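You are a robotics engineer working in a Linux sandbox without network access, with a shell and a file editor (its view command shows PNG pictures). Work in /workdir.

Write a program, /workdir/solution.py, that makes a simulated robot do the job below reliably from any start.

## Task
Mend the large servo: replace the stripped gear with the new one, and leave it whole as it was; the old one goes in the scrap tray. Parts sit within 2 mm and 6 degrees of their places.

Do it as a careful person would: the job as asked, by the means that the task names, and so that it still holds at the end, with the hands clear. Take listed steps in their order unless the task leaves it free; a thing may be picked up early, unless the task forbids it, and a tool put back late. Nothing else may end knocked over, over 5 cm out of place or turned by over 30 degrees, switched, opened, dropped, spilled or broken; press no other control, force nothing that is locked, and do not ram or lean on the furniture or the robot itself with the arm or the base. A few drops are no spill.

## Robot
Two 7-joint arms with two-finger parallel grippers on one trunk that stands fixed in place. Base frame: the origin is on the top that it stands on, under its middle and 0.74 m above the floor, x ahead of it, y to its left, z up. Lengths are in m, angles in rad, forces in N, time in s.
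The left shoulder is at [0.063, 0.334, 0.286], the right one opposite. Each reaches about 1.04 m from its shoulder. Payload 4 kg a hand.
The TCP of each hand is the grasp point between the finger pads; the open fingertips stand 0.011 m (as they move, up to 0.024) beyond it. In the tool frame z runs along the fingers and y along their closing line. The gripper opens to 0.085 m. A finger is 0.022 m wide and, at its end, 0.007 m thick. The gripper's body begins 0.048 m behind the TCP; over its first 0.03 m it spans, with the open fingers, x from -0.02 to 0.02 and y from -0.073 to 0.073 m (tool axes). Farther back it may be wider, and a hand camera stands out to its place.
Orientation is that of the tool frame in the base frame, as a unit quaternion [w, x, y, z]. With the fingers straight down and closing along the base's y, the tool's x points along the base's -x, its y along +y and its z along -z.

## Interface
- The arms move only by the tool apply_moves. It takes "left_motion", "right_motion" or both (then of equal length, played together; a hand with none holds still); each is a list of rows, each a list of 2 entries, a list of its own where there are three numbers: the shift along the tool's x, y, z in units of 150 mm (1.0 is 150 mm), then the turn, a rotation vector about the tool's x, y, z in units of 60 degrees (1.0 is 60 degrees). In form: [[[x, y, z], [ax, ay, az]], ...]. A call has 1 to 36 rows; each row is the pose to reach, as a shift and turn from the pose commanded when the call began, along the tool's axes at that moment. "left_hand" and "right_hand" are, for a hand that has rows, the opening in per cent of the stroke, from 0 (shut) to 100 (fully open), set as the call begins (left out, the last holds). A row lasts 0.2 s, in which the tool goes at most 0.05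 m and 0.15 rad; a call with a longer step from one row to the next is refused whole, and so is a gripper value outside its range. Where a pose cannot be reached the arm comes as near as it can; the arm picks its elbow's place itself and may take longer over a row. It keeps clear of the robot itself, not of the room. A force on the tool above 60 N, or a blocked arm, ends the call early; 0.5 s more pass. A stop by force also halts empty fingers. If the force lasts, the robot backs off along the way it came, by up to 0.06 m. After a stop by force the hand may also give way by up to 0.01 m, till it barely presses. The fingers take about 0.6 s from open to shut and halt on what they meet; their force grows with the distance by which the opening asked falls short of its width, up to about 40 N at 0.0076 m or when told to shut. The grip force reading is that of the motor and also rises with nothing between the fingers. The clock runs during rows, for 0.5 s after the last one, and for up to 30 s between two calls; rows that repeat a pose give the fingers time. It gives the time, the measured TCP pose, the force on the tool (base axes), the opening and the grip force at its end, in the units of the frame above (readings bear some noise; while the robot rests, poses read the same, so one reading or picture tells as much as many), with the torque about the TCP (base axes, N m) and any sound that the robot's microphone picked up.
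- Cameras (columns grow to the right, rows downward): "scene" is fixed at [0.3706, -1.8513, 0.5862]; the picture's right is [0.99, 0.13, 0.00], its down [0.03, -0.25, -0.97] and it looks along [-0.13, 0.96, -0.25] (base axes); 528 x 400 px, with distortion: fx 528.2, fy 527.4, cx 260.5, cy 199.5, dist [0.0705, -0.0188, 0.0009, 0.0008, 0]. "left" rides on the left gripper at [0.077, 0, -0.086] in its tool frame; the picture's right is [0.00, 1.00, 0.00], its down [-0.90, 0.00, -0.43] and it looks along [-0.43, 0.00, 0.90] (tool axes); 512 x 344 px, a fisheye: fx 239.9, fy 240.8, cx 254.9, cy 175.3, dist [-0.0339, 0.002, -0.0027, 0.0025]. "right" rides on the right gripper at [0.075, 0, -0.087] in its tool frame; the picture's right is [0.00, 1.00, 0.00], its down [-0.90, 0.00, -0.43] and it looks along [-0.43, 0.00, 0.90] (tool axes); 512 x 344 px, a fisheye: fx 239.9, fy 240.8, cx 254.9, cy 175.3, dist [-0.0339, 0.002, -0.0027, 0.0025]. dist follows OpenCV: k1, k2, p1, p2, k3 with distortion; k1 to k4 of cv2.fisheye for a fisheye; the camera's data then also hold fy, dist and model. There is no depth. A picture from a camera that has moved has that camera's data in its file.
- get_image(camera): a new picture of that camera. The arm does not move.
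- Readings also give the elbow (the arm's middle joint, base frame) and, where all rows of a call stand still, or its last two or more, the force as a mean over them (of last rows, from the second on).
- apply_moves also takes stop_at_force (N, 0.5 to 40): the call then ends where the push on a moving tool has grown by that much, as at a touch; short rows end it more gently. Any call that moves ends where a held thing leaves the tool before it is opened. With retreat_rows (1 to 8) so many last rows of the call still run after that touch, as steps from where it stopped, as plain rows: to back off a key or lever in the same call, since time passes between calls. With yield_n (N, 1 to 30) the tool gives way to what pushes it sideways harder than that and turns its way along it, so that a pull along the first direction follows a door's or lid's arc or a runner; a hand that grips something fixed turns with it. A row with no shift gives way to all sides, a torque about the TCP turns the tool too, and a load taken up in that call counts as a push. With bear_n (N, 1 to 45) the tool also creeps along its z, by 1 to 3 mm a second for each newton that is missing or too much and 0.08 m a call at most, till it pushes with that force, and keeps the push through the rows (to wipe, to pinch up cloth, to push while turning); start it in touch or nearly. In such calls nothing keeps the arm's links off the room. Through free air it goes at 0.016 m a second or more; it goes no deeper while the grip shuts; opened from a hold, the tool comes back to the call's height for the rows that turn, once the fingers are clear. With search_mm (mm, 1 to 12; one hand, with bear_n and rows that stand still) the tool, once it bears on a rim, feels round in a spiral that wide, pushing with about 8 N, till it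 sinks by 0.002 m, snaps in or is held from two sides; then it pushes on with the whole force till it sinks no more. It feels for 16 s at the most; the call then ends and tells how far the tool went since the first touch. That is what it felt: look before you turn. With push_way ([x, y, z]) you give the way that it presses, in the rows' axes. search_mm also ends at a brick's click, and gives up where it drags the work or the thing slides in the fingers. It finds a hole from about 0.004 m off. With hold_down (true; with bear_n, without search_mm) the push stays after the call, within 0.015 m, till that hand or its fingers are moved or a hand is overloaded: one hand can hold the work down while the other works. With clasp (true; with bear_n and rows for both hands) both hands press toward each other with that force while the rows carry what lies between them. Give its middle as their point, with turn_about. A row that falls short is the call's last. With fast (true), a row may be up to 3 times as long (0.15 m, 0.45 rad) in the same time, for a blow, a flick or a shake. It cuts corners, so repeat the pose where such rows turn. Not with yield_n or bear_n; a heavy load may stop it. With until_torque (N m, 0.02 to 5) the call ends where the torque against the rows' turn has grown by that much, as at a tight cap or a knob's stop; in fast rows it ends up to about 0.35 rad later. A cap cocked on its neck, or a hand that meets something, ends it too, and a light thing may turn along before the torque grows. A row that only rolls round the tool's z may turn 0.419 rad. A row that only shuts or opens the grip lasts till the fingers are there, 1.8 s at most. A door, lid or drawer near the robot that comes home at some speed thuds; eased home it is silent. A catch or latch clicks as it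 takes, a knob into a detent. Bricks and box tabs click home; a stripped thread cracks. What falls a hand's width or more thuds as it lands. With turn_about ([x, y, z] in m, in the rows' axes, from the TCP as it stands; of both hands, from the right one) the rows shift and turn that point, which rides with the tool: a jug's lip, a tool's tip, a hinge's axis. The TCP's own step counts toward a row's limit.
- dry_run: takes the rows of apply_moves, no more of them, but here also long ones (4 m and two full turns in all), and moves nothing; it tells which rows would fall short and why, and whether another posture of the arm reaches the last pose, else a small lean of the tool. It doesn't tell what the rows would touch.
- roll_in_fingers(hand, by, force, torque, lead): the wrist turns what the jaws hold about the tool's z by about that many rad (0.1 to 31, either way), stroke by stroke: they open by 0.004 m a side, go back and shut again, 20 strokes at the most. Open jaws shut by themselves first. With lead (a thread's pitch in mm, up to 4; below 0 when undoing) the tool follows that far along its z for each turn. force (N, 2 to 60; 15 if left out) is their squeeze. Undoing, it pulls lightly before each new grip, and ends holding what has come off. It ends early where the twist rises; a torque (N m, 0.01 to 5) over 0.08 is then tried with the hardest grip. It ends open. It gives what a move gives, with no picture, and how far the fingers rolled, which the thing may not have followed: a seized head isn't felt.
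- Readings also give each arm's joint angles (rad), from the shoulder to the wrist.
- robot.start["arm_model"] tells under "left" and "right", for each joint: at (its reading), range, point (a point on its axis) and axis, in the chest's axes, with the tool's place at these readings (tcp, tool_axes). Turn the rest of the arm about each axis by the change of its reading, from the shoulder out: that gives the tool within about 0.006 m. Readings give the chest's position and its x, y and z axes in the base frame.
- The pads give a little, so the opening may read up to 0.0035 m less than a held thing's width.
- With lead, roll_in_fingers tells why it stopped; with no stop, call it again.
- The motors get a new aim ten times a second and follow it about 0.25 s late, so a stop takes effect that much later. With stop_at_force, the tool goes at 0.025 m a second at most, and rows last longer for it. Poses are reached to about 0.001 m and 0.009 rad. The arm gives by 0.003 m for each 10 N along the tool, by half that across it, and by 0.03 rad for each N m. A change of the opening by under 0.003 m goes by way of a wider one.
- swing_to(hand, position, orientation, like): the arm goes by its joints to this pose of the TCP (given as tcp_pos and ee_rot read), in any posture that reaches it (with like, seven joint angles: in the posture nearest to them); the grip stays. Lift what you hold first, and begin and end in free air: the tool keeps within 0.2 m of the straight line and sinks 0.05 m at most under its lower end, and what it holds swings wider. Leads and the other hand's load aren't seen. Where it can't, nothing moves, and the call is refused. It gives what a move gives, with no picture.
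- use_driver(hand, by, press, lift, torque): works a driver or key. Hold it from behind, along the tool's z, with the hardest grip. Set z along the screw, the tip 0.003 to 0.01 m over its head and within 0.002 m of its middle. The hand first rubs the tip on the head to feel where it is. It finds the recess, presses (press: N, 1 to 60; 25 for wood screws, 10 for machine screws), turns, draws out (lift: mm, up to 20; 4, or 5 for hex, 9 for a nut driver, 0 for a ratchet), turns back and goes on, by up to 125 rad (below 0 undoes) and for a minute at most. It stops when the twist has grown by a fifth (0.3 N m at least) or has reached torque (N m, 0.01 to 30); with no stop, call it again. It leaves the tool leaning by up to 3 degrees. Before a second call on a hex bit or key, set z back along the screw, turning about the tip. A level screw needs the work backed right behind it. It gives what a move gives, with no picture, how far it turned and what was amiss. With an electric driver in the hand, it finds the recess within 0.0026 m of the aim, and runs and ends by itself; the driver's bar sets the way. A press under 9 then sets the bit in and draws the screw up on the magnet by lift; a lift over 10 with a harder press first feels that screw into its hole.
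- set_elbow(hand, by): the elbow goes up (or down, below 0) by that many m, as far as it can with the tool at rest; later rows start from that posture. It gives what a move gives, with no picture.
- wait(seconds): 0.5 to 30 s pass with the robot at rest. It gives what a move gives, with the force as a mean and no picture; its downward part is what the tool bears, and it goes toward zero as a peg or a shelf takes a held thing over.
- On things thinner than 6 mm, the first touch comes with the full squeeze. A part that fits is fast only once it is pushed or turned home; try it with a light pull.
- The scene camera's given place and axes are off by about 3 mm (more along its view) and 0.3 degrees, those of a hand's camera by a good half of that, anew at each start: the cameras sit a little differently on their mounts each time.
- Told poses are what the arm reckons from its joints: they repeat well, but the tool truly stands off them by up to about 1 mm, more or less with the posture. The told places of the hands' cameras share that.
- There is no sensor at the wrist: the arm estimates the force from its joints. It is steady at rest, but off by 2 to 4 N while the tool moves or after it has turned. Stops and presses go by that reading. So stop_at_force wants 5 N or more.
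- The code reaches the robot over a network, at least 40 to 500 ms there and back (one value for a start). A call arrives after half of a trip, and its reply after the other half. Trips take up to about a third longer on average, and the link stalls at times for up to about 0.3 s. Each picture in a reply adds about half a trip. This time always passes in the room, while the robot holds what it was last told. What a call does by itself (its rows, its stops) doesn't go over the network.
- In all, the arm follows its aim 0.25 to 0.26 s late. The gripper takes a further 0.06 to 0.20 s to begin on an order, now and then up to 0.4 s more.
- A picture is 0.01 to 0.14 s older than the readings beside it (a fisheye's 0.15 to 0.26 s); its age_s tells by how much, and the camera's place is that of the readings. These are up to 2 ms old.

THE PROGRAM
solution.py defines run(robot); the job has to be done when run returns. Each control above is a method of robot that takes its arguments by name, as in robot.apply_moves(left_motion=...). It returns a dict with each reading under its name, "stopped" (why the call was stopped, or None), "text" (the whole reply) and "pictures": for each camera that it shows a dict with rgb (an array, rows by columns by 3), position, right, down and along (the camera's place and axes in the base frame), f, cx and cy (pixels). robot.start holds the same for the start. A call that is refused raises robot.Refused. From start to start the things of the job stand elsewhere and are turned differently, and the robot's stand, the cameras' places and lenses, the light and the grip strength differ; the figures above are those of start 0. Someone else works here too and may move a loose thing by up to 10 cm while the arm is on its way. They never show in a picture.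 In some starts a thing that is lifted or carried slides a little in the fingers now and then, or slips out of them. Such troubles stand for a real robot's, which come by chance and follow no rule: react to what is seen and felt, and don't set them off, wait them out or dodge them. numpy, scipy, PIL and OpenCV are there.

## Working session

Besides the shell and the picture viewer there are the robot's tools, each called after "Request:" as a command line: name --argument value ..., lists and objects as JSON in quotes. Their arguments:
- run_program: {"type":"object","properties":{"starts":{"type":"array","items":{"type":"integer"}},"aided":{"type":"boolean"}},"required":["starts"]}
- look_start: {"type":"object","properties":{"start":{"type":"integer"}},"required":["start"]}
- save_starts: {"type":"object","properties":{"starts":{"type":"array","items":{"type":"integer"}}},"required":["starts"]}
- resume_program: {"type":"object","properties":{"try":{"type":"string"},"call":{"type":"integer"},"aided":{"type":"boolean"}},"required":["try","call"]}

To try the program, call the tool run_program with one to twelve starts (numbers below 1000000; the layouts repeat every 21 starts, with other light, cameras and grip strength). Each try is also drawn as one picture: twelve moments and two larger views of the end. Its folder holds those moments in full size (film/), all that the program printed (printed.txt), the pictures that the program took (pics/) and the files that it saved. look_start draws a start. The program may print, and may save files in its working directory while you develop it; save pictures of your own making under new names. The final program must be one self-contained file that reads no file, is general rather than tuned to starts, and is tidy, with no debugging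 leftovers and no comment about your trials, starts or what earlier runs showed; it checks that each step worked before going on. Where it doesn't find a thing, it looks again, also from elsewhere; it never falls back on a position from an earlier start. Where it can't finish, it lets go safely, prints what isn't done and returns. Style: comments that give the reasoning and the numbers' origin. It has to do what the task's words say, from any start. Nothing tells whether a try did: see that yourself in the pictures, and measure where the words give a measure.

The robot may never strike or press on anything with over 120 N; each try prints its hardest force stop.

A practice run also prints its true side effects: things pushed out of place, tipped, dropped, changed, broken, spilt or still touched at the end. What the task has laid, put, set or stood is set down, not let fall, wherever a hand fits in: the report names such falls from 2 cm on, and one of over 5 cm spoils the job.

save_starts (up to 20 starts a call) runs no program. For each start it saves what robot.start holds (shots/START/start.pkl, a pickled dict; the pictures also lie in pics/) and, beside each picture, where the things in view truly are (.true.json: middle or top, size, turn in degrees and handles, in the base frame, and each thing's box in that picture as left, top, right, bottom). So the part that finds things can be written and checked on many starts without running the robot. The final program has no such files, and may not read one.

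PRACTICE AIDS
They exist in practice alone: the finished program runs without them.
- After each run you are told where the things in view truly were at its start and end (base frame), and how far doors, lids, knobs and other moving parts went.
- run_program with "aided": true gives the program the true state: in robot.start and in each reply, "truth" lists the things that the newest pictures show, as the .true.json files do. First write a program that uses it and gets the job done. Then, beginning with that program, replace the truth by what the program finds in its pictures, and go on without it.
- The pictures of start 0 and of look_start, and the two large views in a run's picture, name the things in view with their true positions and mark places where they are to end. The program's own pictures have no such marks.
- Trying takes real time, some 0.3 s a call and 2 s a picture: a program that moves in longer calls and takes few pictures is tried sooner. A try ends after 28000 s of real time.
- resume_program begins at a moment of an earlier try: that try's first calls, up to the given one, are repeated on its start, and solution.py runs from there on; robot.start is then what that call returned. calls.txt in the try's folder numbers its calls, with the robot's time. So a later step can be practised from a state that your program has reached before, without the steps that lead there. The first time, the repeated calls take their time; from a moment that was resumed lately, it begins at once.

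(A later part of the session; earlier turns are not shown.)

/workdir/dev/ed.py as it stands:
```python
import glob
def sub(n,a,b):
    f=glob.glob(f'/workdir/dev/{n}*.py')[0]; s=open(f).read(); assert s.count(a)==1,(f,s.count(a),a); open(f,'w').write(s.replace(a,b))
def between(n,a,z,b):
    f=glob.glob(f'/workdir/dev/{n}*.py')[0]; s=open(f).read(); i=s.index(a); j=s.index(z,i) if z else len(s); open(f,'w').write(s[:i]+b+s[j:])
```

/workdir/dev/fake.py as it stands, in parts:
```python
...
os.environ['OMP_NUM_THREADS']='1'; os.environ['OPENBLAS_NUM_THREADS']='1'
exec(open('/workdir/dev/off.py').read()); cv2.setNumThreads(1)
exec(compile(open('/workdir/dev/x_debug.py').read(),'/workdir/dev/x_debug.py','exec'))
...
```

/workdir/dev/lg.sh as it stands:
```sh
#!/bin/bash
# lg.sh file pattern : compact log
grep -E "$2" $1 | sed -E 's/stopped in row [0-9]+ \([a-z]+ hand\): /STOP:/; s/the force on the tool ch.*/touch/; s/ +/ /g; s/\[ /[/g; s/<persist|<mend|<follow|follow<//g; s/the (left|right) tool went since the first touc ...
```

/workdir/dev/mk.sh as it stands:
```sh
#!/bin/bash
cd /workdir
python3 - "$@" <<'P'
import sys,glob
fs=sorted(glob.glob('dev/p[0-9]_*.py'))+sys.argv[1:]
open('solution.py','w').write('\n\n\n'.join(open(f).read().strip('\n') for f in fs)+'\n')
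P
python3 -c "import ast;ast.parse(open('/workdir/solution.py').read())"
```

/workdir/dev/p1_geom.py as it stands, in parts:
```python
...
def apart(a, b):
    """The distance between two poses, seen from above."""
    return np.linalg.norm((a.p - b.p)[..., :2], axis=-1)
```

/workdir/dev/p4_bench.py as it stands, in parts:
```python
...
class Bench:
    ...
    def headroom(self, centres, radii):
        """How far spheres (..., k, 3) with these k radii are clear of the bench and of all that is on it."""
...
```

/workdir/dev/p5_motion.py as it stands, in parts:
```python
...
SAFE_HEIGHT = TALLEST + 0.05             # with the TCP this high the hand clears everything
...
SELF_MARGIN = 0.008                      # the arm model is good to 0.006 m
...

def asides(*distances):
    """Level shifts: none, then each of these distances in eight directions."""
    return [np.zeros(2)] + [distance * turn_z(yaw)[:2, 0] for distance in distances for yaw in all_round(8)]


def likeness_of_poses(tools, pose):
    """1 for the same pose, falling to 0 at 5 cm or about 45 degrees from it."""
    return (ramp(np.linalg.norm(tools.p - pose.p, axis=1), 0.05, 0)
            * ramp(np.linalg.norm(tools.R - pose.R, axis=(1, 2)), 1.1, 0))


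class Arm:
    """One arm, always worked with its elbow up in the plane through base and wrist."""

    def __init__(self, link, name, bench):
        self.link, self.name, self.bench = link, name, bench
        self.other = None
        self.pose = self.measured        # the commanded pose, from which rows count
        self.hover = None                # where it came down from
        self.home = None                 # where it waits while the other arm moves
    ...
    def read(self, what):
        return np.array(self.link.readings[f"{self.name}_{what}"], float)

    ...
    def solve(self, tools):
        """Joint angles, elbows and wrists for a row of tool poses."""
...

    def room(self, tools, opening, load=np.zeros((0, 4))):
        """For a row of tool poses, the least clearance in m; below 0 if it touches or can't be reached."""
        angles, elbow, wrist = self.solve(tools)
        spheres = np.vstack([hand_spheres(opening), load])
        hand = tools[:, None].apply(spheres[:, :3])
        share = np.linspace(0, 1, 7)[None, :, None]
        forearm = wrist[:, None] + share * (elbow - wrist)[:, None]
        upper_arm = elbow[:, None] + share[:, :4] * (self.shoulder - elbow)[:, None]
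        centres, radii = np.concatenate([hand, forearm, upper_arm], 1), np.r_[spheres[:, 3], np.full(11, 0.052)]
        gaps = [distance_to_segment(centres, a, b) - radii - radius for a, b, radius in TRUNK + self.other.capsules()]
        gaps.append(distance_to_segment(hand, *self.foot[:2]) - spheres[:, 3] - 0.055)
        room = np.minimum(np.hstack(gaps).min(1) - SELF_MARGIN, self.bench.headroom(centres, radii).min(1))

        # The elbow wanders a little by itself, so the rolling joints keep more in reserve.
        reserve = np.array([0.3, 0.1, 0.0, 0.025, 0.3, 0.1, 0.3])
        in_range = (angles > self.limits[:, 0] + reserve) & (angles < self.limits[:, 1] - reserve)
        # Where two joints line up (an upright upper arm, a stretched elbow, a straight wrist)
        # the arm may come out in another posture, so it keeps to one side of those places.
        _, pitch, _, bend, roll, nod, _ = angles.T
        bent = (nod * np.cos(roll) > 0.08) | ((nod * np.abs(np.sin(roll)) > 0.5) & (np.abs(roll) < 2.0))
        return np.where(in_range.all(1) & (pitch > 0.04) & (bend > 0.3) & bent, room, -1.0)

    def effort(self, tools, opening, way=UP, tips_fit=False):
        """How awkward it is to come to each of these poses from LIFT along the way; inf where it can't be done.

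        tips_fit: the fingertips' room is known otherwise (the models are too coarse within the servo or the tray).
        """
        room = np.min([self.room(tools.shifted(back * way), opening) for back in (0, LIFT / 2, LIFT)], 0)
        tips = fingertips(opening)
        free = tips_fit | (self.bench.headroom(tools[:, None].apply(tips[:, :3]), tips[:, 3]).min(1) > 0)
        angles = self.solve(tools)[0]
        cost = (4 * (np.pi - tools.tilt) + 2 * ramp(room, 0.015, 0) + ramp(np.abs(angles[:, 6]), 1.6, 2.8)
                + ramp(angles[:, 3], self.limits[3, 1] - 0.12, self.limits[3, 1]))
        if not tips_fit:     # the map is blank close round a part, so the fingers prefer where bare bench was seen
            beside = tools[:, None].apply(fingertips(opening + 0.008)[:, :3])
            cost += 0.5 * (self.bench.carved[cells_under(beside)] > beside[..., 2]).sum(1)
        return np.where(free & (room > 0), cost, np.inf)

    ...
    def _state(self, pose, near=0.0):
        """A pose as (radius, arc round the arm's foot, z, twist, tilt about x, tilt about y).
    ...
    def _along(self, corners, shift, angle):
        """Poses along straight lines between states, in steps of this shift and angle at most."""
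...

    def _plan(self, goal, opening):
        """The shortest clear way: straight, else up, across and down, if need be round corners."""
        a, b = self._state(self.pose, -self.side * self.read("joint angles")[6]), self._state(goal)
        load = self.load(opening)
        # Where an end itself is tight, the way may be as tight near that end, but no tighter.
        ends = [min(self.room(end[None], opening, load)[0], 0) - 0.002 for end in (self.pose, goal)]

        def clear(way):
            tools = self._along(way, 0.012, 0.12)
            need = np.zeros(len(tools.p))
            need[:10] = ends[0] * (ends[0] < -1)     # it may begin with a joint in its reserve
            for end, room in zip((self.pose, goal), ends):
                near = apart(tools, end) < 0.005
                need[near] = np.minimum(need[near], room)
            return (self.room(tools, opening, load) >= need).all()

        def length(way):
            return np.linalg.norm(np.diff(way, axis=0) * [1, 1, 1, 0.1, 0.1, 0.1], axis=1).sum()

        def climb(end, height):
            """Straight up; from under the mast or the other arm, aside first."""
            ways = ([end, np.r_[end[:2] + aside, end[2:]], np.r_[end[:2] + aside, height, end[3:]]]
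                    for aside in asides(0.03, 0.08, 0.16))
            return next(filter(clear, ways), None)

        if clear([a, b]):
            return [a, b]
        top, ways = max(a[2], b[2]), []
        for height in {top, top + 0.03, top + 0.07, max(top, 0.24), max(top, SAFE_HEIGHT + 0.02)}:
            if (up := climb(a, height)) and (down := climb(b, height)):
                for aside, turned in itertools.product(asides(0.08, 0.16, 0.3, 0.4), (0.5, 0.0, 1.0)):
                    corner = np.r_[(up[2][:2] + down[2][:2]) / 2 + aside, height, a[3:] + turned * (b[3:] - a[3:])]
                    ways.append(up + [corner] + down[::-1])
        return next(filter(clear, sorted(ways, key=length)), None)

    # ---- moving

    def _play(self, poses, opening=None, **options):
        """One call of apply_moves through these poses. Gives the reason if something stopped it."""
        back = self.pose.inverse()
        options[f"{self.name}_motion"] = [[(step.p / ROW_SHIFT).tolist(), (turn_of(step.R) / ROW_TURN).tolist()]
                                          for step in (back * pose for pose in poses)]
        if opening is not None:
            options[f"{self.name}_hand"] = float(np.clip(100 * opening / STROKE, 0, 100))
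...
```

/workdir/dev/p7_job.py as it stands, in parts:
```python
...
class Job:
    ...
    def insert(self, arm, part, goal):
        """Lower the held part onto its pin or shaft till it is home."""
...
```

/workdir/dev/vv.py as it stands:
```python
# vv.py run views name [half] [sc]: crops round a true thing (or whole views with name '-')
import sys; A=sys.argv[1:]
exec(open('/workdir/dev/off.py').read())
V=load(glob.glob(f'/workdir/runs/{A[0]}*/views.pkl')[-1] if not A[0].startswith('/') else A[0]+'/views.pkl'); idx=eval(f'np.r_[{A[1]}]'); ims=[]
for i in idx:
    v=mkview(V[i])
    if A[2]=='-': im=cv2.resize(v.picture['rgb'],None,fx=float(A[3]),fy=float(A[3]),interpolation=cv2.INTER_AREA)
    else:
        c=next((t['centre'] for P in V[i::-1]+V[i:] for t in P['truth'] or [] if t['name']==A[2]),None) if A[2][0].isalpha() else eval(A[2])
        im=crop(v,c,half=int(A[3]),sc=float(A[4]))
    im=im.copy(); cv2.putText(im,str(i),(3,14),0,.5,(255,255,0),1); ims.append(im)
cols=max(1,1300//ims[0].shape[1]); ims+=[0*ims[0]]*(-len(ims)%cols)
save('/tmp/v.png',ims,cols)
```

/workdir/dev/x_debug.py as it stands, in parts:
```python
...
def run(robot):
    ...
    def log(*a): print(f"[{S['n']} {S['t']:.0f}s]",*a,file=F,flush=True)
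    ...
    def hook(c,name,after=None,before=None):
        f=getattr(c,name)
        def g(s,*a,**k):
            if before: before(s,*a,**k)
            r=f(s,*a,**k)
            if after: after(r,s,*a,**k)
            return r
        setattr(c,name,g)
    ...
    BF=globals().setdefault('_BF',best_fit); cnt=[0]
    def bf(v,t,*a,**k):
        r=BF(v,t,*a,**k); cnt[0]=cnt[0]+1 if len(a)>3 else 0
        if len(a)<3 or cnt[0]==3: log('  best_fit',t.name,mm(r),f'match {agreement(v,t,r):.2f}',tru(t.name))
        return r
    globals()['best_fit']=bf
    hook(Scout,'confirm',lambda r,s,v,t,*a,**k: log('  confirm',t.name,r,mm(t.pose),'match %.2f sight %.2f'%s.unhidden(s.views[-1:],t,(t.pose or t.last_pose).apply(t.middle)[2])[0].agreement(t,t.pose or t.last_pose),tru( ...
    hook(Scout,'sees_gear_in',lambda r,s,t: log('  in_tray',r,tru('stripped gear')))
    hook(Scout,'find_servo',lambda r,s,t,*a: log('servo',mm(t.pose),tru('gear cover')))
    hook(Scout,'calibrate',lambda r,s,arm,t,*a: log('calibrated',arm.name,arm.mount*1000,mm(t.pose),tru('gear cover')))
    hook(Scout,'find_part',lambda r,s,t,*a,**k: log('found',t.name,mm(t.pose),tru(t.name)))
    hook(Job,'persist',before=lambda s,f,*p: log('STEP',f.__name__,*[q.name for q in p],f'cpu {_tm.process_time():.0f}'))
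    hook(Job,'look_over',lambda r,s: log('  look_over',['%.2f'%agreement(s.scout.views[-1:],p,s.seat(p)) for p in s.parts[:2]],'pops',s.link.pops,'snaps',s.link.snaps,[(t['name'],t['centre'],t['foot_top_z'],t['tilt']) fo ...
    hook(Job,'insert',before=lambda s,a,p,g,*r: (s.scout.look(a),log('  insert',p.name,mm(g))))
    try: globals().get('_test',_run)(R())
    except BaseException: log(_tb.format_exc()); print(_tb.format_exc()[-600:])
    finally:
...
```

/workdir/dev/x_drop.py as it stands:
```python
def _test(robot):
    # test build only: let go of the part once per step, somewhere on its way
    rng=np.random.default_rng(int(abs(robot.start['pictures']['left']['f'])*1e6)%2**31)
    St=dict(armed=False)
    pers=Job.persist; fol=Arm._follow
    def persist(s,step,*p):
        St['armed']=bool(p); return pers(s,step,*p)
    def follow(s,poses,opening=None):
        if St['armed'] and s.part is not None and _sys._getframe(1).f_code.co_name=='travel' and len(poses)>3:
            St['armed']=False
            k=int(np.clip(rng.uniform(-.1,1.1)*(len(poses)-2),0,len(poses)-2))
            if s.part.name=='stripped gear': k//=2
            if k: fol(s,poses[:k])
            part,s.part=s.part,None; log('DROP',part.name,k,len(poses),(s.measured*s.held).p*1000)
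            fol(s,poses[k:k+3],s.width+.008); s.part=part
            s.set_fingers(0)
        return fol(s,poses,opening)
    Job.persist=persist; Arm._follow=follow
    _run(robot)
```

```bash
cd /workdir && dev/lg.sh /tmp/fake/24/log.txt '.' 170 | grep -B5 -m1 TROUBLE;  dev/lg.sh /tmp/fake/24/log.txt 'go_home' 170 | tail -2
```

```text
[157] look 32 right
[158] r travel<look_at<look_round 19 [15.1 -121.1 125. ] yaw -30.0 tilt 180.0 err [0. 0. -0.] F [0. 0. 0.] w 85.0 elb 0 q 0.12 0.00 0.00 0.54 -2.31
[159] look 33 right
[159] in_tray True TRUE [.067, -.151, .004] z yaw -120 tilt 0
[159] STEP clear_away cpu 14
[159] TROUBLE the right arm finds no way out | ['']
[11] l travel<go_home<travel 14 [366.4 519. 320. ] yaw 31.7 tilt 180.0 err [-0. 0. 0.] F [0. 0. 0.] w 85.0 elb 0 q 0.13 0.00 0.00 1.33 -0.00
[12] l travel<go_home<travel 9 [153.2 677.7 320. ] yaw 75.0 tilt 180.0 err [-0. -0. 0.] F [0. 0. 0.] w 85.0 elb 0 q 0.13 0.00 0.00 1.33 -0.00
```

```bash
cd /workdir && cat > /tmp/e.py <<'EOF'
import sys,re; sys.path.insert(0,'/workdir/dev')
from ed import *
between('p5','def asides(','def likeness_of_poses','')
sub('p5','''    def room(self, tools, opening, load=np.zeros((0, 4))):
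        """For a row of tool poses, the least clearance in m; below 0 if it touches or can't be reached."""
        angles, elbow, wrist = self.solve(tools)
''','''    def slack(self, tools):
        """For a row of tool poses, how far (rad) all joints are from where they mustn't go."""
        angles = self.solve(tools)[0]
        # The elbow wanders a little by itself, so the rolling joints keep more in reserve.
        reserve = np.array([0.3, 0.1, 0.0, 0.025, 0.3, 0.1, 0.3])
        to_ends = np.minimum(angles - self.limits[:, 0], self.limits[:, 1] - angles) - reserve
        # Where two joints line up (an upright upper arm, a stretched elbow, a straight wrist)
        # the arm may come out in another posture, so it keeps to one side of those places.
        _, pitch, _, bend, roll, nod, _ = angles.T
        wrist = np.maximum(nod * np.cos(roll) - 0.08, np.minimum(nod * np.abs(np.sin(roll)) - 0.5, 2 - np.abs(roll)))
        return np.c_[to_ends, pitch - 0.04, bend - 0.3, wrist].min(1)

    def clearance(self, tools, opening, load):
        """For a row of tool poses, the least gap (m) between this arm, with its load, and anything else."""
        _, elbow, wrist = self.solve(tools)
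''')
between('p5','''        room = np.minimum(np.hstack(gaps)''','''    def effort(''','''        return np.minimum(np.hstack(gaps).min(1) - SELF_MARGIN, self.bench.headroom(centres, radii).min(1))

    def room(self, tools, opening, load=np.zeros((0, 4))):
        """The clearance, or -1 where a pose can't be reached."""
        return np.where(self.slack(tools) > 0, self.clearance(tools, opening, load), -1.0)

''')
between('p5','''    def _plan(self''','''    # ---- moving''','''    def _plan(self, goal, opening):
        """A clear way, as its corners: straight, else up, across and down, else any. None if there is none."""
        a, b = self._state(self.pose, -self.side * self.read("joint angles")[6]), self._state(goal)
        load = self.load(opening)
        ends = [(end, self.clearance(end[None], opening, load)[0] - 0.002) for end in (self.pose, goal)]
        first_slack = min(self.slack(self.pose[None])[0] - 0.01, 0)

        def clear(way):
            """Where an end itself is tight, the way may be as tight straight over it; and
            within 3 cm of it, it may use up as much of the load's margin."""
            tools, need = self._along(way, 0.012, 0.12), 0.0
            for end, gap in ends:
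                near = np.linalg.norm(tools.p - end.p, axis=1) < 0.03
                need = np.minimum(need, np.where(apart(tools, end) < 0.005, gap, near * max(gap, -0.01)))
            return ((self.slack(tools) >= first_slack * (apart(tools, self.pose) < 0.15)).all()
                    and (self.clearance(tools, opening, load) >= need).all())

        heights = max(a[2], b[2]) + np.array([0, 0.03, 0.07, 0.12])
        ways = [[a, b]] + [[a, np.r_[a[:2], z, a[3:]], np.r_[b[:2], z, b[3:]], b] for z in heights]
        return next(filter(clear, ways), None) or roundabout_way(a, b, clear)

''')
sub('p5','''class Arm:''','''def roundabout_way(a, b, clear):
    """Grow a tree of clear ways from each of two states (see Arm._state) till they meet."""
    def nearest(ways, state):
        gaps = np.linalg.norm(([way[-1] for way in ways] - state) * [1, 1, 1, 0.1, 0.2, 0.2], axis=1)
        return ways[np.argmin(gaps)], gaps.min()

    chance, trees = np.random.default_rng(0), ([[a]], [[b]])
    for own, other in [trees, trees[::-1]] * 400:
        aim = a + chance.random(6) * (b - a) + chance.normal(0, [0, 0.15, 0, 0.6, 0.15, 0.15])
        aim[[0, 2]] = chance.uniform([0.2, min(a[2], b[2], 0.2)], [0.6, SAFE_HEIGHT + 0.04])
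        way, gap = nearest(own, aim)
        way = way + [way[-1] + (aim - way[-1]) * min(1, chance.uniform(0.03, 0.12) / gap)]
        if clear(way[-2:]):
            own.append(way)
            rest, _ = nearest(other, way[-1])
            if clear([way[-1], rest[-1]]):
                way = way + rest[::-1] if own is trees[0] else rest + way[::-1]
                for corner in range(len(way) - 2, 0, -1):
                    if clear([way[corner - 1], way[corner + 1]]):
                        del way[corner]
                return way
    return None


class Arm:''')
sub('x_debug',"    hook(Scout,'find_servo'","""    RW=globals().setdefault('_RW',roundabout_way)
    def rw(a,b,c):
        t=_tm.process_time(); r=RW(a,b,c); log('  roundabout',r and len(r),f'{_tm.process_time()-t:.1f}s',a*100,b*100); return r
    globals()['roundabout_way']=rw
    hook(Scout,'find_servo'""")
EOF
python3 /tmp/e.py; time python3 dev/fake.py move $(seq 21 41) | cut -c1-150; cat /tmp/fake/{21..41}/log.txt | grep roundabout | awk '{print $4,$5}' | tr '\n' ';'
```

```text
21(0) OK 323s cpu 18 pics 38 carries 9 Done 
22(1) OK 268s cpu 14 pics 33 carries 8 Done 
23(2) OK 290s cpu 16 pics 39 carries 8 the drive wheel is no longer where it was. Done 
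24(3) OK 283s cpu 14 pics 34 carries 9 Done 
25(4) OK 288s cpu 19 pics 38 carries 8 the drive wheel is no longer where it was. Done 
26(5) OK 301s cpu 15 pics 33 carries 8 Done 
27(6) OK 286s cpu 12 pics 33 carries 8 Done 
28(7) OK 289s cpu 17 pics 37 carries 8 the drive wheel is no longer where it was. Done 
29(8) OK 288s cpu 17 pics 37 carries 8 the drive wheel is no longer where it was. Done 
30(9) OK 272s cpu 12 pics 39 carries 8 Done 
31(10) OK 277s cpu 20 pics 37 carries 8 the new gear is no longer where it was. Done 
32(11) OK 293s cpu 17 pics 37 carries 9 Done 
33(12) OK 301s cpu 18 pics 38 carries 9 Done 
34(13) OK 281s cpu 14 pics 39 carries 8 Done 
35(14) OK 279s cpu 15 pics 38 carries 8 the output gear is no longer where it was. Done 
36(15) OK 298s cpu 12 pics 32 carries 8 Done 
37(16) OK 292s cpu 15 pics 32 carries 8 Done 
38(17) OK 286s cpu 17 pics 34 carries 9 Done 
39(18) OK 280s cpu 16 pics 34 carries 9 Done 
40(19) OK 256s cpu 12 pics 33 carries 8 Done 
41(20) OK 267s cpu 13 pics 32 carries 8 Done 
4 0.0s;4 0.1s;3 0.0s;4 0.1s;3 0.0s;3 0.0s;4 0.1s;3 0.2s;3 0.0s;4 0.2s;4 0.2s;3 0.1s;4 0.0s;3 0.0s;4 0.0s;3 0.0s;4 0.0s;4 0.0s;3 0.0s;3 0.2s;3 0.3s;3 0.0s;5 0.1s;3 0.0s;4 0.0s;3 0.1s;5 0.0s;3 0.0s;3 0.0s;3 0.0s;3 0.0s;4 0.2s;3 0.3s;3 0.3s;3 0.0s;3 0.1s;4 0.2s;3 0.0s;3 0.0s;3 0.2s;
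real	2m50.099s
user	5m17.451s
sys	0m6.072s
```

```bash
cd /workdir && dev/mk.sh dev/x_debug.py dev/x_drop.py
```

```text
(no output)
```

Request:
run_program --starts '[168,170,173,176,178,180,184,187]' --aided true

```text
start 168: the program ran to its end; ended at 1100 s after 573 calls; force stops 0; side effects: none; picture: runs/020_start168/film.png
truly, at the start (base frame, m): new gear middle [0.071, -0.227, 0.012], turned 65.0 degrees; gear cover middle [0.123, -0.23, 0.062], turned 90.0 degrees; drive wheel middle [0.123, -0.214, 0.086], turned 90.0 degrees; scrap top [0.262, -0.112, 0.004], turned 114.0 degrees; gear holder middle [0.214, -0.41, 0.011], turned 84.0 degrees; puzzle piece middle [0.223, -0.621, 0.009], turned 3.0 degrees; scrap tray middle [0.262, -0.112, 0.012], turned 114.0 degrees; puzzle piece middle [0.223, -0.718, 0.009], turned 179.0 degrees
truly, at the end (base frame, m): gear cover middle [0.123, -0.23, 0.062], turned 90.0 degrees; drive wheel middle [0.123, -0.215, 0.086], turned -55.0 degrees; stripped gear middle [0.275, -0.107, 0.012], turned 114.0 degrees; scrap top [0.261, -0.11, 0.004], turned 115.0 degrees; puzzle piece middle [0.223, -0.718, 0.009], turned 179.0 degrees; puzzle piece middle [0.083, -0.718, 0.009], turned -1.0 degrees; puzzle piece middle [0.223, -0.621, 0.009], turned 3.0 degrees; small dish middle [0.073, -0.62, 0.011], turned 90.0 degrees; puzzle piece middle [0.223, -0.815, 0.009], turned 87.0 degrees; puzzle piece middle [0.083, -0.815, 0.009], turned 92.0 degrees; gear holder middle [0.214, -0.41, 0.011], turned 84.0 degrees
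Trying again: the drive wheel slipped out of the fingers.
Trying again: the gear cover slipped out of the fingers.
Trying again: the output gear slipped out of the fingers.
Trying again: the stripped gear slipped out of the fingers.
Trying again: the fingers met something on their way to the stripped gear.
Trying again: the fingers met something on their way to the stripped gear.
Trying again: the fingers met something on their way to the stripped gear.
Trying again: the fingers met something on their way to the stripped gear.
Trying again: the fingers met something on their way to the stripped gear.
Trying again: the fingers met something on their way to the stripped gear.
Trying again: the fingers met something on their way to the stripped gear.
Trying again: the fingers shut to 0.0 mm, which isn't the new gear.
Trying again: the new gear slipped out of the fingers.
Trying again: the fingers shut to 3.3 mm, which isn't the new gear.
Trying again: the output gear slipped out of the fingers.
Trying again: the gear cover slipped out of the fingers.
Trying again: the drive wheel slipped out of the fingers.
The servo is mended, and the stripped gear lies in the scrap tray.

start 170: the program ran to its end; ended at 806 s after 354 calls; force stops 0; side effects: none; picture: runs/020_start170/film.png
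truly, at the start (base frame, m): new gear middle [0.266, 0.554, 0.008], turned -84.0 degrees; gear cover middle [0.173, 0.52, 0.062], turned 90.0 degrees; drive wheel middle [0.173, 0.536, 0.086], turned 90.0 degrees; scrap top [0.093, 0.598, 0.004], turned 62.0 degrees; trackball ball middle [0.099, 0.749, 0.025], turned 16.0 degrees; small dish middle [0.099, 0.749, 0.011], turned 113.0 degrees; puzzle piece middle [0.273, 0.032, 0.009], turned 179.0 degrees; puzzle piece middle [0.273, 0.129, 0.009], turned 3.0 degrees; puzzle piece middle [0.273, -0.065, 0.009], turned 87.0 degrees; scrap tray middle [0.093, 0.598, 0.012], turned 62.0 degrees; puzzle piece middle [0.133, 0.032, 0.009], turned -1.0 degrees; puzzle piece middle [0.133, -0.065, 0.009], turned 92.0 degrees; small dish middle [0.123, 0.13, 0.011], turned 90.0 degrees; position card middle [-0.116, 0.985, 0.124], turned 90.0 degrees; gear holder middle [0.22, 0.323, 0.011], turned 117.0 degrees
truly, at the end (base frame, m): gear cover middle [0.173, 0.52, 0.062], turned 90.0 degrees; drive wheel middle [0.173, 0.535, 0.086], turned -47.0 degrees; stripped gear middle [0.097, 0.601, 0.012], turned -38.0 degrees; scrap top [0.093, 0.598, 0.004], turned 62.0 degrees; trackball ball middle [0.099, 0.749, 0.025], turned 16.0 degrees; small dish middle [0.099, 0.749, 0.011], turned 113.0 degrees; scrap tray middle [0.093, 0.598, 0.012], turned 62.0 degrees; leaflet middle [-0.119, 0.442, 0.133], turned 84.0 degrees; puzzle piece middle [0.273, -0.065, 0.009], turned 87.0 degrees
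Trying again: the drive wheel slipped out of the fingers.
Trying again: the drive wheel slipped out of the fingers.
Trying again: the drive wheel is no longer where it was.
Trying again: the drive wheel slipped out of the fingers.
Trying again: the gear cover slipped out of the fingers.
Trying again: the output gear slipped out of the fingers.
Trying again: the stripped gear slipped out of the fingers.
Trying again: the new gear slipped out of the fingers.
Trying again: the output gear slipped out of the fingers.
Trying again: the gear cover slipped out of the fingers.
Trying again: the drive wheel slipped out of the fingers.
The servo is mended, and the stripped gear lies in the scrap tray.

start 173: the program ran to its end; ended at 1135 s after 519 calls; force stops 0; side effects: none; picture: runs/020_start173/film.png
truly, at the start (base frame, m): new gear middle [0.217, 0.014, 0.008], turned 166.0 degrees; gear cover middle [0.127, 0.03, 0.062], turned -90.0 degrees; drive wheel middle [0.127, 0.014, 0.086], turned -90.0 degrees; scrap top [0.099, -0.204, 0.004], turned -54.0 degrees; leaflet middle [0.429, 0.069, 0.133], turned -95.0 degrees; position card middle [0.416, -0.435, 0.124], turned -90.0 degrees; trackball ball middle [0.26, -0.085, 0.025], turned -173.0 degrees; small dish middle [0.26, -0.085, 0.011], turned -76.0 degrees
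truly, at the end (base frame, m): new gear middle [0.127, 0.033, 0.06], turned -76.0 degrees; output gear middle [0.221, 0.287, 0.009], turned 52.0 degrees; gear cover middle [0.16, 0.179, 0.013], turned -19.0 degrees; drive wheel middle [0.261, 0.213, 0.008], turned 153.0 degrees; stripped gear middle [0.108, -0.199, 0.012], turned -5.0 degrees; scrap top [0.099, -0.204, 0.004], turned -54.0 degrees; position card middle [0.416, -0.435, 0.124], turned -90.0 degrees; puzzle piece middle [0.167, 0.615, 0.009], turned -88.0 degrees; puzzle piece middle [0.027, 0.615, 0.009], turned -93.0 degrees; puzzle piece middle [0.167, 0.518, 0.009], turned 179.0 degrees; puzzle piece middle [0.027, 0.518, 0.009], turned -1.0 degrees; small dish middle [0.177, 0.42, 0.011], turned -90.0 degrees; puzzle piece middle [0.027, 0.421, 0.009], turned -177.0 degrees
Trying again: the drive wheel slipped out of the fingers.
Trying again: the gear cover slipped out of the fingers.
Trying again: the gear cover slipped out of the fingers.
Trying again: the output gear slipped out of the fingers.
Trying again: the stripped gear slipped out of the fingers.
Trying again: the new gear slipped out of the fingers.
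Trying again: the fingers shut to 3.1 mm, which isn't the new gear.
Trying again: the fingers shut to 0.0 mm, which isn't the output gear.
Trying again: the output gear slipped out of the fingers.
Trying again: the fingers shut to 0.0 mm, which isn't the output gear.
Trying again: the fingers shut to 0.0 mm, which isn't the output gear.
Trying again: the fingers shut to 0.0 mm, which isn't the output gear.
Trying again: the fingers shut to 0.0 mm, which isn't the output gear.
Trying again: the fingers shut to 0.0 mm, which isn't the output gear.
Trying again: the fingers shut to 0.0 mm, which isn't the output gear.
Trying again: the fingers shut to 0.0 mm, which isn't the output gear.
Trying again: the fingers shut to 0.0 mm, which isn't the output gear.
Trying again: the fingers shut to 0.0 mm, which isn't the output gear.
Trying again: the fingers shut to 0.0 mm, which isn't the output gear.
Not done: fitting the output gear (the fingers shut to 0.0 mm, which isn't the output gear).
Not done: fitting the gear cover.
Not done: fitting the drive wheel.
Not done: pressing all home.
Not done: looking the servo over.
Not done: putting the stripped gear in the tray.

start 176: the program ran to its end; ended at 278 s after 131 calls; force stops 0; side effects: none; picture: runs/020_start176/film.png
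truly, at the start (base frame, m): new gear middle [0.204, 0.071, 0.008], turned -47.0 degrees; gear cover middle [0.127, 0.03, 0.062], turned -90.0 degrees; drive wheel middle [0.127, 0.014, 0.086], turned -90.0 degrees; scrap top [0.11, -0.124, 0.004], turned -65.0 degrees; leaflet middle [0.446, 0.055, 0.133], turned -92.0 degrees; trackball ball middle [0.281, -0.053, 0.025], turned 150.0 degrees; small dish middle [0.281, -0.053, 0.011], turned -113.0 degrees; position card middle [0.416, -0.435, 0.124], turned -90.0 degrees; small dish middle [0.177, 0.42, 0.011], turned -90.0 degrees; scrap tray middle [0.11, -0.124, 0.012], turned -65.0 degrees; gear holder middle [0.13, 0.189, 0.011], turned -104.0 degrees
truly, at the end (base frame, m): new gear middle [0.204, 0.071, 0.008], turned -47.0 degrees; gear cover middle [0.127, 0.03, 0.062], turned -90.0 degrees; drive wheel middle [0.035, 0.047, 0.008], turned -63.0 degrees; position card middle [0.416, -0.435, 0.124], turned -90.0 degrees; puzzle piece middle [0.167, 0.615, 0.009], turned -88.0 degrees; puzzle piece middle [0.027, 0.615, 0.009], turned -93.0 degrees; puzzle piece middle [0.167, 0.518, 0.009], turned 179.0 degrees; puzzle piece middle [0.027, 0.518, 0.009], turned -1.0 degrees; small dish middle [0.177, 0.42, 0.011], turned -90.0 degrees; puzzle piece middle [0.027, 0.421, 0.009], turned -177.0 degrees
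Trying again: the drive wheel slipped out of the fingers.
Trying again: the arm fell short of a pose.
Trying again: the arm fell short of a pose.
Trying again: the arm fell short of a pose.
Trying again: the arm fell short of a pose.
Trying again: the arm fell short of a pose.
Trying again: the arm fell short of a pose.
Trying again: the arm fell short of a pose.
Trying again: the arm fell short of a pose.
Trying again: the arm fell short of a pose.
Trying again: the arm fell short of a pose.
Trying again: the arm fell short of a pose.
Not done: taking off the drive wheel (the arm fell short of a pose).
Not done: taking off the gear cover.
Not done: taking off the output gear.
Not done: putting the stripped gear in the tray.
Not done: fitting the new gear.
Not done: fitting the output gear.
Not done: fitting the gear cover.
Not done: fitting the drive wheel.
Not done: pressing all home.
Not done: looking the servo over.
Not done: putting the stripped gear in the tray.

start 178: the program ran to its end; ended at 1003 s after 527 calls; force stops 0; side effects: none; picture: runs/020_start178/film.png
truly, at the start (base frame, m): new gear middle [0.26, 0.147, 0.008], turned 53.0 degrees; gear cover middle [0.177, 0.03, 0.062], turned -90.0 degrees; drive wheel middle [0.177, 0.014, 0.086], turned -90.0 degrees; scrap top [0.182, -0.138, 0.004], turned -100.0 degrees; leaflet middle [0.453, 0.067, 0.133], turned -89.0 degrees; trackball ball middle [0.289, -0.137, 0.025], turned 155.0 degrees; small dish middle [0.289, -0.137, 0.011], turned -109.0 degrees; position card middle [0.466, -0.435, 0.124], turned -90.0 degrees; scrap tray middle [0.182, -0.138, 0.012], turned -100.0 degrees; gear holder middle [0.151, 0.186, 0.011], turned -123.0 degrees; small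 dish middle [0.227, 0.42, 0.011], turned -90.0 degrees
truly, at the end (base frame, m): new gear middle [0.177, 0.033, 0.06], turned 13.0 degrees; gear cover middle [0.177, 0.03, 0.062], turned -90.0 degrees; drive wheel middle [0.177, 0.015, 0.086], turned -86.0 degrees; stripped gear middle [0.192, -0.148, 0.012], turned -119.0 degrees; scrap top [0.182, -0.138, 0.004], turned -100.0 degrees; position card middle [0.466, -0.435, 0.124], turned -90.0 degrees; puzzle piece middle [0.217, 0.615, 0.009], turned -88.0 degrees; puzzle piece middle [0.077, 0.615, 0.009], turned -93.0 degrees; puzzle piece middle [0.217, 0.518, 0.009], turned 179.0 degrees; puzzle piece middle [0.077, 0.518, 0.009], turned -1.0 degrees; puzzle piece middle [0.077, 0.421, 0.009], turned -177.0 degrees; small dish middle [0.227, 0.42, 0.011], turned -90.0 degrees
Trying again: the drive wheel slipped out of the fingers.
Trying again: the fingers met something on their way to the drive wheel.
Trying again: the fingers shut to 31.6 mm, which isn't the drive wheel.
Trying again: the fingers met something on their way to the drive wheel.
Trying again: the fingers met something on their way to the drive wheel.
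Trying again: the fingers met something on their way to the drive wheel.
Trying again: the gear cover slipped out of the fingers.
Trying again: the output gear slipped out of the fingers.
Trying again: the stripped gear slipped out of the fingers.
Trying again: the fingers met something on their way to the stripped gear.
Trying again: the stripped gear slipped out of the fingers.
Trying again: the fingers shut to 3.2 mm, which isn't the stripped gear.
Trying again: the new gear slipped out of the fingers.
Trying again: the new gear slipped out of the fingers.
Trying again: the output gear slipped out of the fingers.
Trying again: the gear cover slipped out of the fingers.
Trying again: the drive wheel slipped out of the fingers.
The servo is mended, and the stripped gear lies in the scrap tray.

start 180: the program ran to its end; ended at 823 s after 383 calls; force stops 0; side effects: none; picture: runs/020_start180/film.png
truly, at the start (base frame, m): new gear middle [0.056, 0.134, 0.014], turned 162.0 degrees; gear cover middle [0.127, 0.08, 0.062], turned -90.0 degrees; drive wheel middle [0.127, 0.064, 0.086], turned -90.0 degrees; scrap top [0.144, -0.131, 0.004], turned -71.0 degrees; leaflet middle [0.366, 0.165, 0.133], turned -82.0 degrees; trackball ball middle [0.261, -0.119, 0.025], turned 173.0 degrees; small dish middle [0.261, -0.119, 0.011], turned -91.0 degrees; scrap tray middle [0.144, -0.131, 0.012], turned -71.0 degrees; small dish middle [0.177, 0.47, 0.011], turned -90.0 degrees; puzzle piece middle [0.167, 0.568, 0.009], turned 179.0 degrees
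truly, at the end (base frame, m): output gear middle [0.16, 0.181, 0.017], turned 47.0 degrees; gear cover middle [0.222, -0.021, 0.013], turned 159.0 degrees; drive wheel middle [0.161, 0.223, 0.008], turned 45.0 degrees; stripped gear middle [0.143, -0.13, 0.012], turned 10.0 degrees; scrap top [0.144, -0.131, 0.004], turned -71.0 degrees; position card middle [0.416, -0.385, 0.124], turned -90.0 degrees; puzzle piece middle [0.167, 0.665, 0.009], turned -88.0 degrees; puzzle piece middle [0.167, 0.568, 0.009], turned 179.0 degrees; puzzle piece middle [0.027, 0.665, 0.009], turned -93.0 degrees; puzzle piece middle [0.027, 0.568, 0.009], turned -1.0 degrees; small dish middle [0.177, 0.47, 0.011], turned -90.0 degrees; puzzle piece middle [0.027, 0.471, 0.009], turned -177.0 degrees; trackball ball middle [0.261, -0.119, 0.025], turned 173.0 degrees
Trying again: the drive wheel slipped out of the fingers.
Trying again: the gear cover slipped out of the fingers.
Trying again: the output gear slipped out of the fingers.
Trying again: the stripped gear slipped out of the fingers.
Trying again: the new gear slipped out of the fingers.
Trying again: the fingers shut to 3.2 mm, which isn't the new gear.
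Not done: fitting the new gear (the new gear is nowhere to be seen).
Not done: fitting the output gear.
Not done: fitting the gear cover.
Not done: fitting the drive wheel.
Not done: pressing all home.
Not done: looking the servo over.
Not done: putting the stripped gear in the tray.

start 184: the program ran to its end; ended at 912 s after 436 calls; force stops 0; side effects: none; picture: runs/020_start184/film.png
truly, at the start (base frame, m): new gear middle [0.167, 0.16, 0.008], turned 30.0 degrees; gear cover middle [0.127, 0.03, 0.062], turned -90.0 degrees; drive wheel middle [0.127, 0.014, 0.086], turned -90.0 degrees; scrap top [0.122, -0.209, 0.004], turned -81.0 degrees; leaflet middle [0.424, 0.043, 0.133], turned -85.0 degrees; trackball ball middle [0.25, -0.225, 0.025], turned -173.0 degrees; position card middle [0.416, -0.435, 0.124], turned -90.0 degrees; small dish middle [0.25, -0.225, 0.011], turned -77.0 degrees
truly, at the end (base frame, m): output gear middle [0.127, 0.014, 0.069], turned -25.0 degrees; gear cover middle [0.127, 0.03, 0.062], turned -90.0 degrees; drive wheel middle [0.127, 0.014, 0.086], turned -177.0 degrees; stripped gear middle [0.123, -0.211, 0.012], turned -13.0 degrees; scrap top [0.122, -0.209, 0.004], turned -81.0 degrees; position card middle [0.416, -0.435, 0.124], turned -90.0 degrees; puzzle piece middle [0.167, 0.615, 0.009], turned -88.0 degrees; puzzle piece middle [0.167, 0.518, 0.009], turned 179.0 degrees; trackball ball middle [0.25, -0.225, 0.025], turned -173.0 degrees; small dish middle [0.25, -0.225, 0.011], turned -77.0 degrees
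Trying again: the drive wheel slipped out of the fingers.
Trying again: the gear cover slipped out of the fingers.
Trying again: the output gear slipped out of the fingers.
Trying again: the stripped gear slipped out of the fingers.
Trying again: the new gear slipped out of the fingers.
Trying again: the output gear slipped out of the fingers.
Trying again: the gear cover slipped out of the fingers.
Trying again: the drive wheel slipped out of the fingers.
The servo is mended, and the stripped gear lies in the scrap tray.

start 187: the program ran to its end; ended at 852 s after 414 calls; force stops 0; side effects: none; picture: runs/020_start187/film.png
truly, at the start (base frame, m): new gear middle [0.252, 0.128, 0.008], turned -12.0 degrees; gear cover middle [0.177, 0.08, 0.062], turned -90.0 degrees; drive wheel middle [0.177, 0.064, 0.086], turned -90.0 degrees; scrap top [0.127, -0.073, 0.004], turned -85.0 degrees; leaflet middle [0.486, 0.084, 0.133], turned -92.0 degrees; trackball ball middle [0.252, -0.093, 0.025], turned -177.0 degrees; small dish middle [0.252, -0.093, 0.011], turned -80.0 degrees; small dish middle [0.227, 0.47, 0.011], turned -90.0 degrees; scrap tray middle [0.127, -0.073, 0.012], turned -85.0 degrees
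truly, at the end (base frame, m): new gear middle [0.177, 0.083, 0.06], turned -90.0 degrees; gear cover middle [0.177, 0.08, 0.062], turned -90.0 degrees; drive wheel middle [0.177, 0.064, 0.086], turned -147.0 degrees; position card middle [0.466, -0.385, 0.124], turned -90.0 degrees; puzzle piece middle [0.217, 0.665, 0.009], turned -88.0 degrees; puzzle piece middle [0.077, 0.665, 0.009], turned -93.0 degrees; puzzle piece middle [0.217, 0.568, 0.009], turned 179.0 degrees; puzzle piece middle [0.077, 0.568, 0.009], turned -1.0 degrees; puzzle piece middle [0.077, 0.471, 0.009], turned -177.0 degrees; small dish middle [0.227, 0.47, 0.011], turned -90.0 degrees
Trying again: the drive wheel slipped out of the fingers.
Trying again: the gear cover slipped out of the fingers.
Trying again: the output gear slipped out of the fingers.
Trying again: the stripped gear slipped out of the fingers.
Trying again: the new gear slipped out of the fingers.
Trying again: the fingers shut to 3.2 mm, which isn't the new gear.
Trying again: the output gear slipped out of the fingers.
Trying again: the gear cover slipped out of the fingers.
Trying again: the drive wheel is no longer where it was.
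Trying again: the drive wheel slipped out of the fingers.
The servo is mended, and the stripped gear lies in the scrap tray.
```

```bash
cd /workdir; dev/mk.sh; cp solution.py keep/v4.py; dev/lg.sh runs/020_start173/log.txt 'best_fit out|confirm out|found out|DROP out|STEP' 190 | sed -n '6,22p'; echo; dev/lg.sh runs/020_start176/log.txt '.' 330 | grep -B5 -A1 -m1 'fell short'; echo;  dev/lg.sh runs/020_start180/log.txt 'DROP new|best_fit new|TROUBLE.*new' 190
```

```text
[170] STEP lay_ready output gear cpu 42
[177] DROP output gear 6 10 [223.7 52.9 62.4]
[189] best_fit output gear [192.1 60.9 4.7] yaw 82.7 tilt 55.7 match 0.69 TRUE [.188, .049, .009] z [-.012, 0.03] yaw 4.0 tilt 113
[189] found output gear [192.1 60.9 4.7] yaw -78.6 tilt 55.7 TRUE [.188, .049, .009] z [-.012, 0.03] yaw 4.0 tilt 113
[192] confirm output gear True [192.6 59.7 4.7] yaw -78.7 tilt 55.7 match 0.66 sight 1.00 TRUE [.188, .049, .009] z [-.012, 0.03] yaw 4.0 tilt 113
[211] best_fit output gear [268.7 60.5 17.7] yaw -63.6 tilt 116.5 match 0.88 TRUE [.254, .056, .009] z [-.012, 0.03] yaw -22.0 tilt 113
[211] found output gear [268.7 60.5 17.7] yaw -76.5 tilt 116.5 TRUE [.254, .056, .009] z [-.012, 0.03] yaw -22.0 tilt 113
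[214] confirm output gear True [268. 60.6 17.7] yaw -76.5 tilt 116.5 match 0.87 sight 1.00 TRUE [.254, .056, .009] z [-.012, 0.03] yaw -22.0 tilt 113
[234] best_fit output gear [260.4 212.4 3. ] yaw -44.3 tilt 2.6 match 0.73 TRUE [.246, .261, .016] z [-.007, .039] yaw 42.0 tilt 44
[234] found output gear [260.5 212.3 0. ] yaw 113.8 tilt 0.0 TRUE [.246, .261, .016] z [-.007, .039] yaw 42.0 tilt 44
[234] STEP scrap stripped gear cpu 54
[287] STEP mount new gear cpu 61
[328] STEP mount output gear cpu 68
[330] confirm output gear True [260.4 212.8 0. ] yaw 113.8 tilt 0.0 match 0.71 sight 1.00 TRUE [.246, .261, .016] z [-.007, .039] yaw 42.0 tilt 44
[344] best_fit output gear [235.1 257.2 3.6] yaw 97.3 tilt 41.7 match 0.91 TRUE [.246, .261, .016] z [-.007, .039] yaw 42.0 tilt 44
[344] found output gear [235.1 257.2 3.6] yaw 112.7 tilt 41.7 TRUE [.246, .261, .016] z [-.007, .039] yaw 42.0 tilt 44
[346] confirm output gear True [234.9 258. 3.6] yaw 110.1 tilt 41.7 match 0.92 sight 1.00 TRUE [.246, .261, .016] z [-.007, .039] yaw 42.0 tilt 44

[64] r travel<pick 14 [55.1 84. 69.1] yaw -145.5 tilt 138.4 err [-0.4 -0.7 0.1] F [-7.8 1.7 -5.2] w 48.4 elb 106 q 1.11 -0.55 0.14 1.54 2.21
[65] set_elbow [1.34, 1.033, -.122, 1.244, -.159, 1.548, 2.464] [.0553, .084, .0691] []
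[66] look 19 right
[66] confirm drive wheel True [36.8 48.7 0. ] yaw -89.9 tilt 0.0 match 0.94 sight 0.71 TRUE [.035, .047, .008] z [0.0, .015] yaw -63.0 tilt 0
[67] r slide<pick 2 [49. 73.4 54. ] yaw -145.5 tilt 138.2 err [-0.2 -0.9 -0.1] F [-8.7 2.1 -7.6] w 48.4 elb 30 q 1.04 -0.13 -0.16 1.49 2.47
[68] TROUBLE the arm fell short of a pose
[69] r slide<back_off 4 [55.1 84.7 69.5] yaw -145.5 tilt 138.3 err [-0.4 0. 0.5] F [-0.8 -0.1 3.3] w 48.4 elb 56 q 1.05 -0.27 -0.06 1.54 2.38

[39] best_fit new gear [50.8 131.2 8.5] yaw 177.5 tilt 44.9 match 0.79 TRUE [.056, .134, .014] z [-.003, .031] yaw 162.0 tilt 44
[275] DROP new gear 2 14 [82.7 126.6 77.9]
[277] TROUBLE the new gear slipped out of the fingers
[284] TROUBLE the fingers shut to 3.2 mm, which isn't the new gear
[293] best_fit new gear [95.4 -127.8 13.1] yaw 9.3 tilt 74.6 match 0.25 TRUE [-.013, -.036, .008] z [-.009, .026] yaw -83.0 tilt 122
[312] best_fit new gear [306.9 -44.1 14.2] yaw 90.0 tilt 148.5 match 0.53 TRUE [-.013, -.036, .008] z [-.009, .026] yaw -83.0 tilt 122
[320] best_fit new gear [281.8 143.3 10. ] yaw -127.9 tilt 80.5 match 0.58 TRUE [-.013, -.036, .008] z [-.009, .026] yaw -83.0 tilt 122
[332] best_fit new gear [270.8 175.5 23. ] yaw 84.2 tilt 143.6 match 0.50 TRUE [-.013, -.036, .008] z [-.009, .026] yaw -83.0 tilt 122
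[370] best_fit new gear [-43.3 218.1 11.5] yaw 71.3 tilt 66.5 match 0.13 TRUE [-.013, -.036, .008] z [-.009, .026] yaw -83.0 tilt 122
[381] best_fit new gear [-111.6 83.4 3.2] yaw -45.1 tilt 25.4 match 0.46 TRUE [-.013, -.036, .008] z [-.009, .026] yaw -83.0 tilt 122
[381] TROUBLE the new gear is nowhere to be seen | ['taken']
```

```bash
cd /workdir && dev/lg.sh runs/020_start173/log.txt '.' 170 | awk -F'[][]' '$2>=345 && $2<=375' | grep -v 'look_at\|  look\| look \|found'; python3 dev/vv.py 020_start173 "$(grep -A0 -E '^\[34[0-9] .*  look' runs/020_start173/log.txt | awk '{print $4}' | paste -sd,)" 'output gear' 50 3
```

```text
[345] r travel<pick 20 [258.1 268.2 91.5] yaw 17.2 tilt 177.5 err [0.1 0.6 0.2] F [-0.4 0.7 0.1] w 28.1 elb 56 q 1.01 0.44 -0.38 1.28 -0.74
[346] confirm output gear True [234.9 258. 3.6] yaw 110.1 tilt 41.7 match 0.92 sight 1.00 TRUE [.246, .261, .016] z [-.007, .039] yaw 42.0 tilt 44
[347] r slide<pick 2 [258.1 264.7 72.1] yaw 14.7 tilt 178.4 err [-0.3 0.1 0.7] F [0.8 -0.7 0.2] w 28.1 elb 60 q 0.99 0.42 -0.42 1.15 -0.74
[348] r feel<pick<take 6 [258.6 263.9 41. ] yaw 14.7 tilt 178.5 err [0.7 0.6 -0.4] F [1.1 1.2 0.6] w 28.1 elb 64 q 1.03 0.43 -0.45 1.09 -0.71
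[349] r set_fingers<pick 3 [258.4 263.8 41.7] yaw 14.7 tilt 178.5 err [0.5 0.5 0.3] F [0.6 0.8 1.4] w 8.4 elb 64 q 1.03 0.43 -0.45 1.09 -0.71
[350] r slide<back_off 11 [258.7 268.2 91. ] yaw 16.9 tilt 177.5 err [0.7 0.6 -0.3] F [0.9 -0.4 1.4] w 8.4 elb 59 q 1.01 0.45 -0.39 1.28 -0.74
[350] DROP output gear 0 13 [235.8 259.9 53. ]
[351] r travel<lay_down 3 [248.5 211.6 91.3] yaw 8.1 tilt 169.0 err [0.6 0.8 -0.9] F [-1.3 -1.2 1.6] w 16.1 elb 92 q 0.90 0.59 -0.30 1.05 -0.95
[352] TROUBLE the output gear slipped out of the fingers
[353] r set_fingers 3 [248.2 211.5 92.5] yaw 8.1 tilt 169.0 err [0.3 0.7 0.3] F [-0.1 0.9 -0.2] w 19.9 elb 93 q 0.90 0.59 -0.30 1.05 -0.95
[361] best_fit output gear [260.6 213.4 3.1] yaw -90.2 tilt 3.6 match 0.72 TRUE [.221, .287, .009] z [-.008, .027] yaw 52.0 tilt 113
[362] r travel<pick 7 [260.6 213.3 93.1] yaw 177.1 tilt 179.8 err [-0. 1. 0.6] F [-2.8 0.2 4.1] w 27.6 elb 46 q 0.85 -0.24 0.22 1.03 1.73
[363] confirm output gear True [262. 213.2 0. ] yaw 102.1 tilt 0.0 match 0.73 sight 1.00 TRUE [.221, .287, .009] z [-.008, .027] yaw 52.0 tilt 113
[364] r slide<pick 2 [262.1 213.6 72.6] yaw 177.1 tilt 179.7 err [0.1 0.4 0.1] F [-2.8 -0.6 2.4] w 27.6 elb 47 q 0.88 -0.24 0.23 0.99 1.72
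[365] r feel<pick<mount 6 [262.4 213.8 42.5] yaw 177.1 tilt 179.7 err [0.4 0.6 0. ] F [-1.9 -0.3 0.4] w 27.6 elb 47 q 0.93 -0.24 0.24 0.93 1.71
[366] r set_fingers<pick 3 [262.5 213.6 42.4] yaw 177.1 tilt 179.8 err [0.5 0.4 -0.1] F [-1.8 0.2 -1.1] w 0.0 elb 48 q 0.93 -0.24 0.24 0.93 1.71
[367] r set_fingers<pick 3 [262.5 213.6 42.4] yaw 177.1 tilt 179.8 err [0.5 0.4 -0.1] F [-1. -0.3 -1.3] w 28.1 elb 48 q 0.93 -0.24 0.24 0.93 1.71
[367] TROUBLE the fingers shut to 0.0 mm, which isn't the output gear
[368] r slide<back_off 5 [260.7 213. 93. ] yaw 177.1 tilt 179.8 err [0.1 0.7 0.5] F [-1.5 1.3 0.2] w 28.1 elb 44 q 0.85 -0.23 0.20 1.03 1.74Traceback (most recent call last):
  File "/workdir/dev/vv.py", line 4, in <module>
    V=load(glob.glob(f'/workdir/runs/{A[0]}*/views.pkl')[-1] if not A[0].startswith('/') else A[0]+'/views.pkl'); idx=eval(f'np.r_[{A[1]}]'); ims=[]
                                                                                                                      ~~~~^^^^^^^^^^^^^^^^^^
  File "<string>", line 1
    np.r_[78,,79,,80]
             ^
SyntaxError: invalid syntax
```

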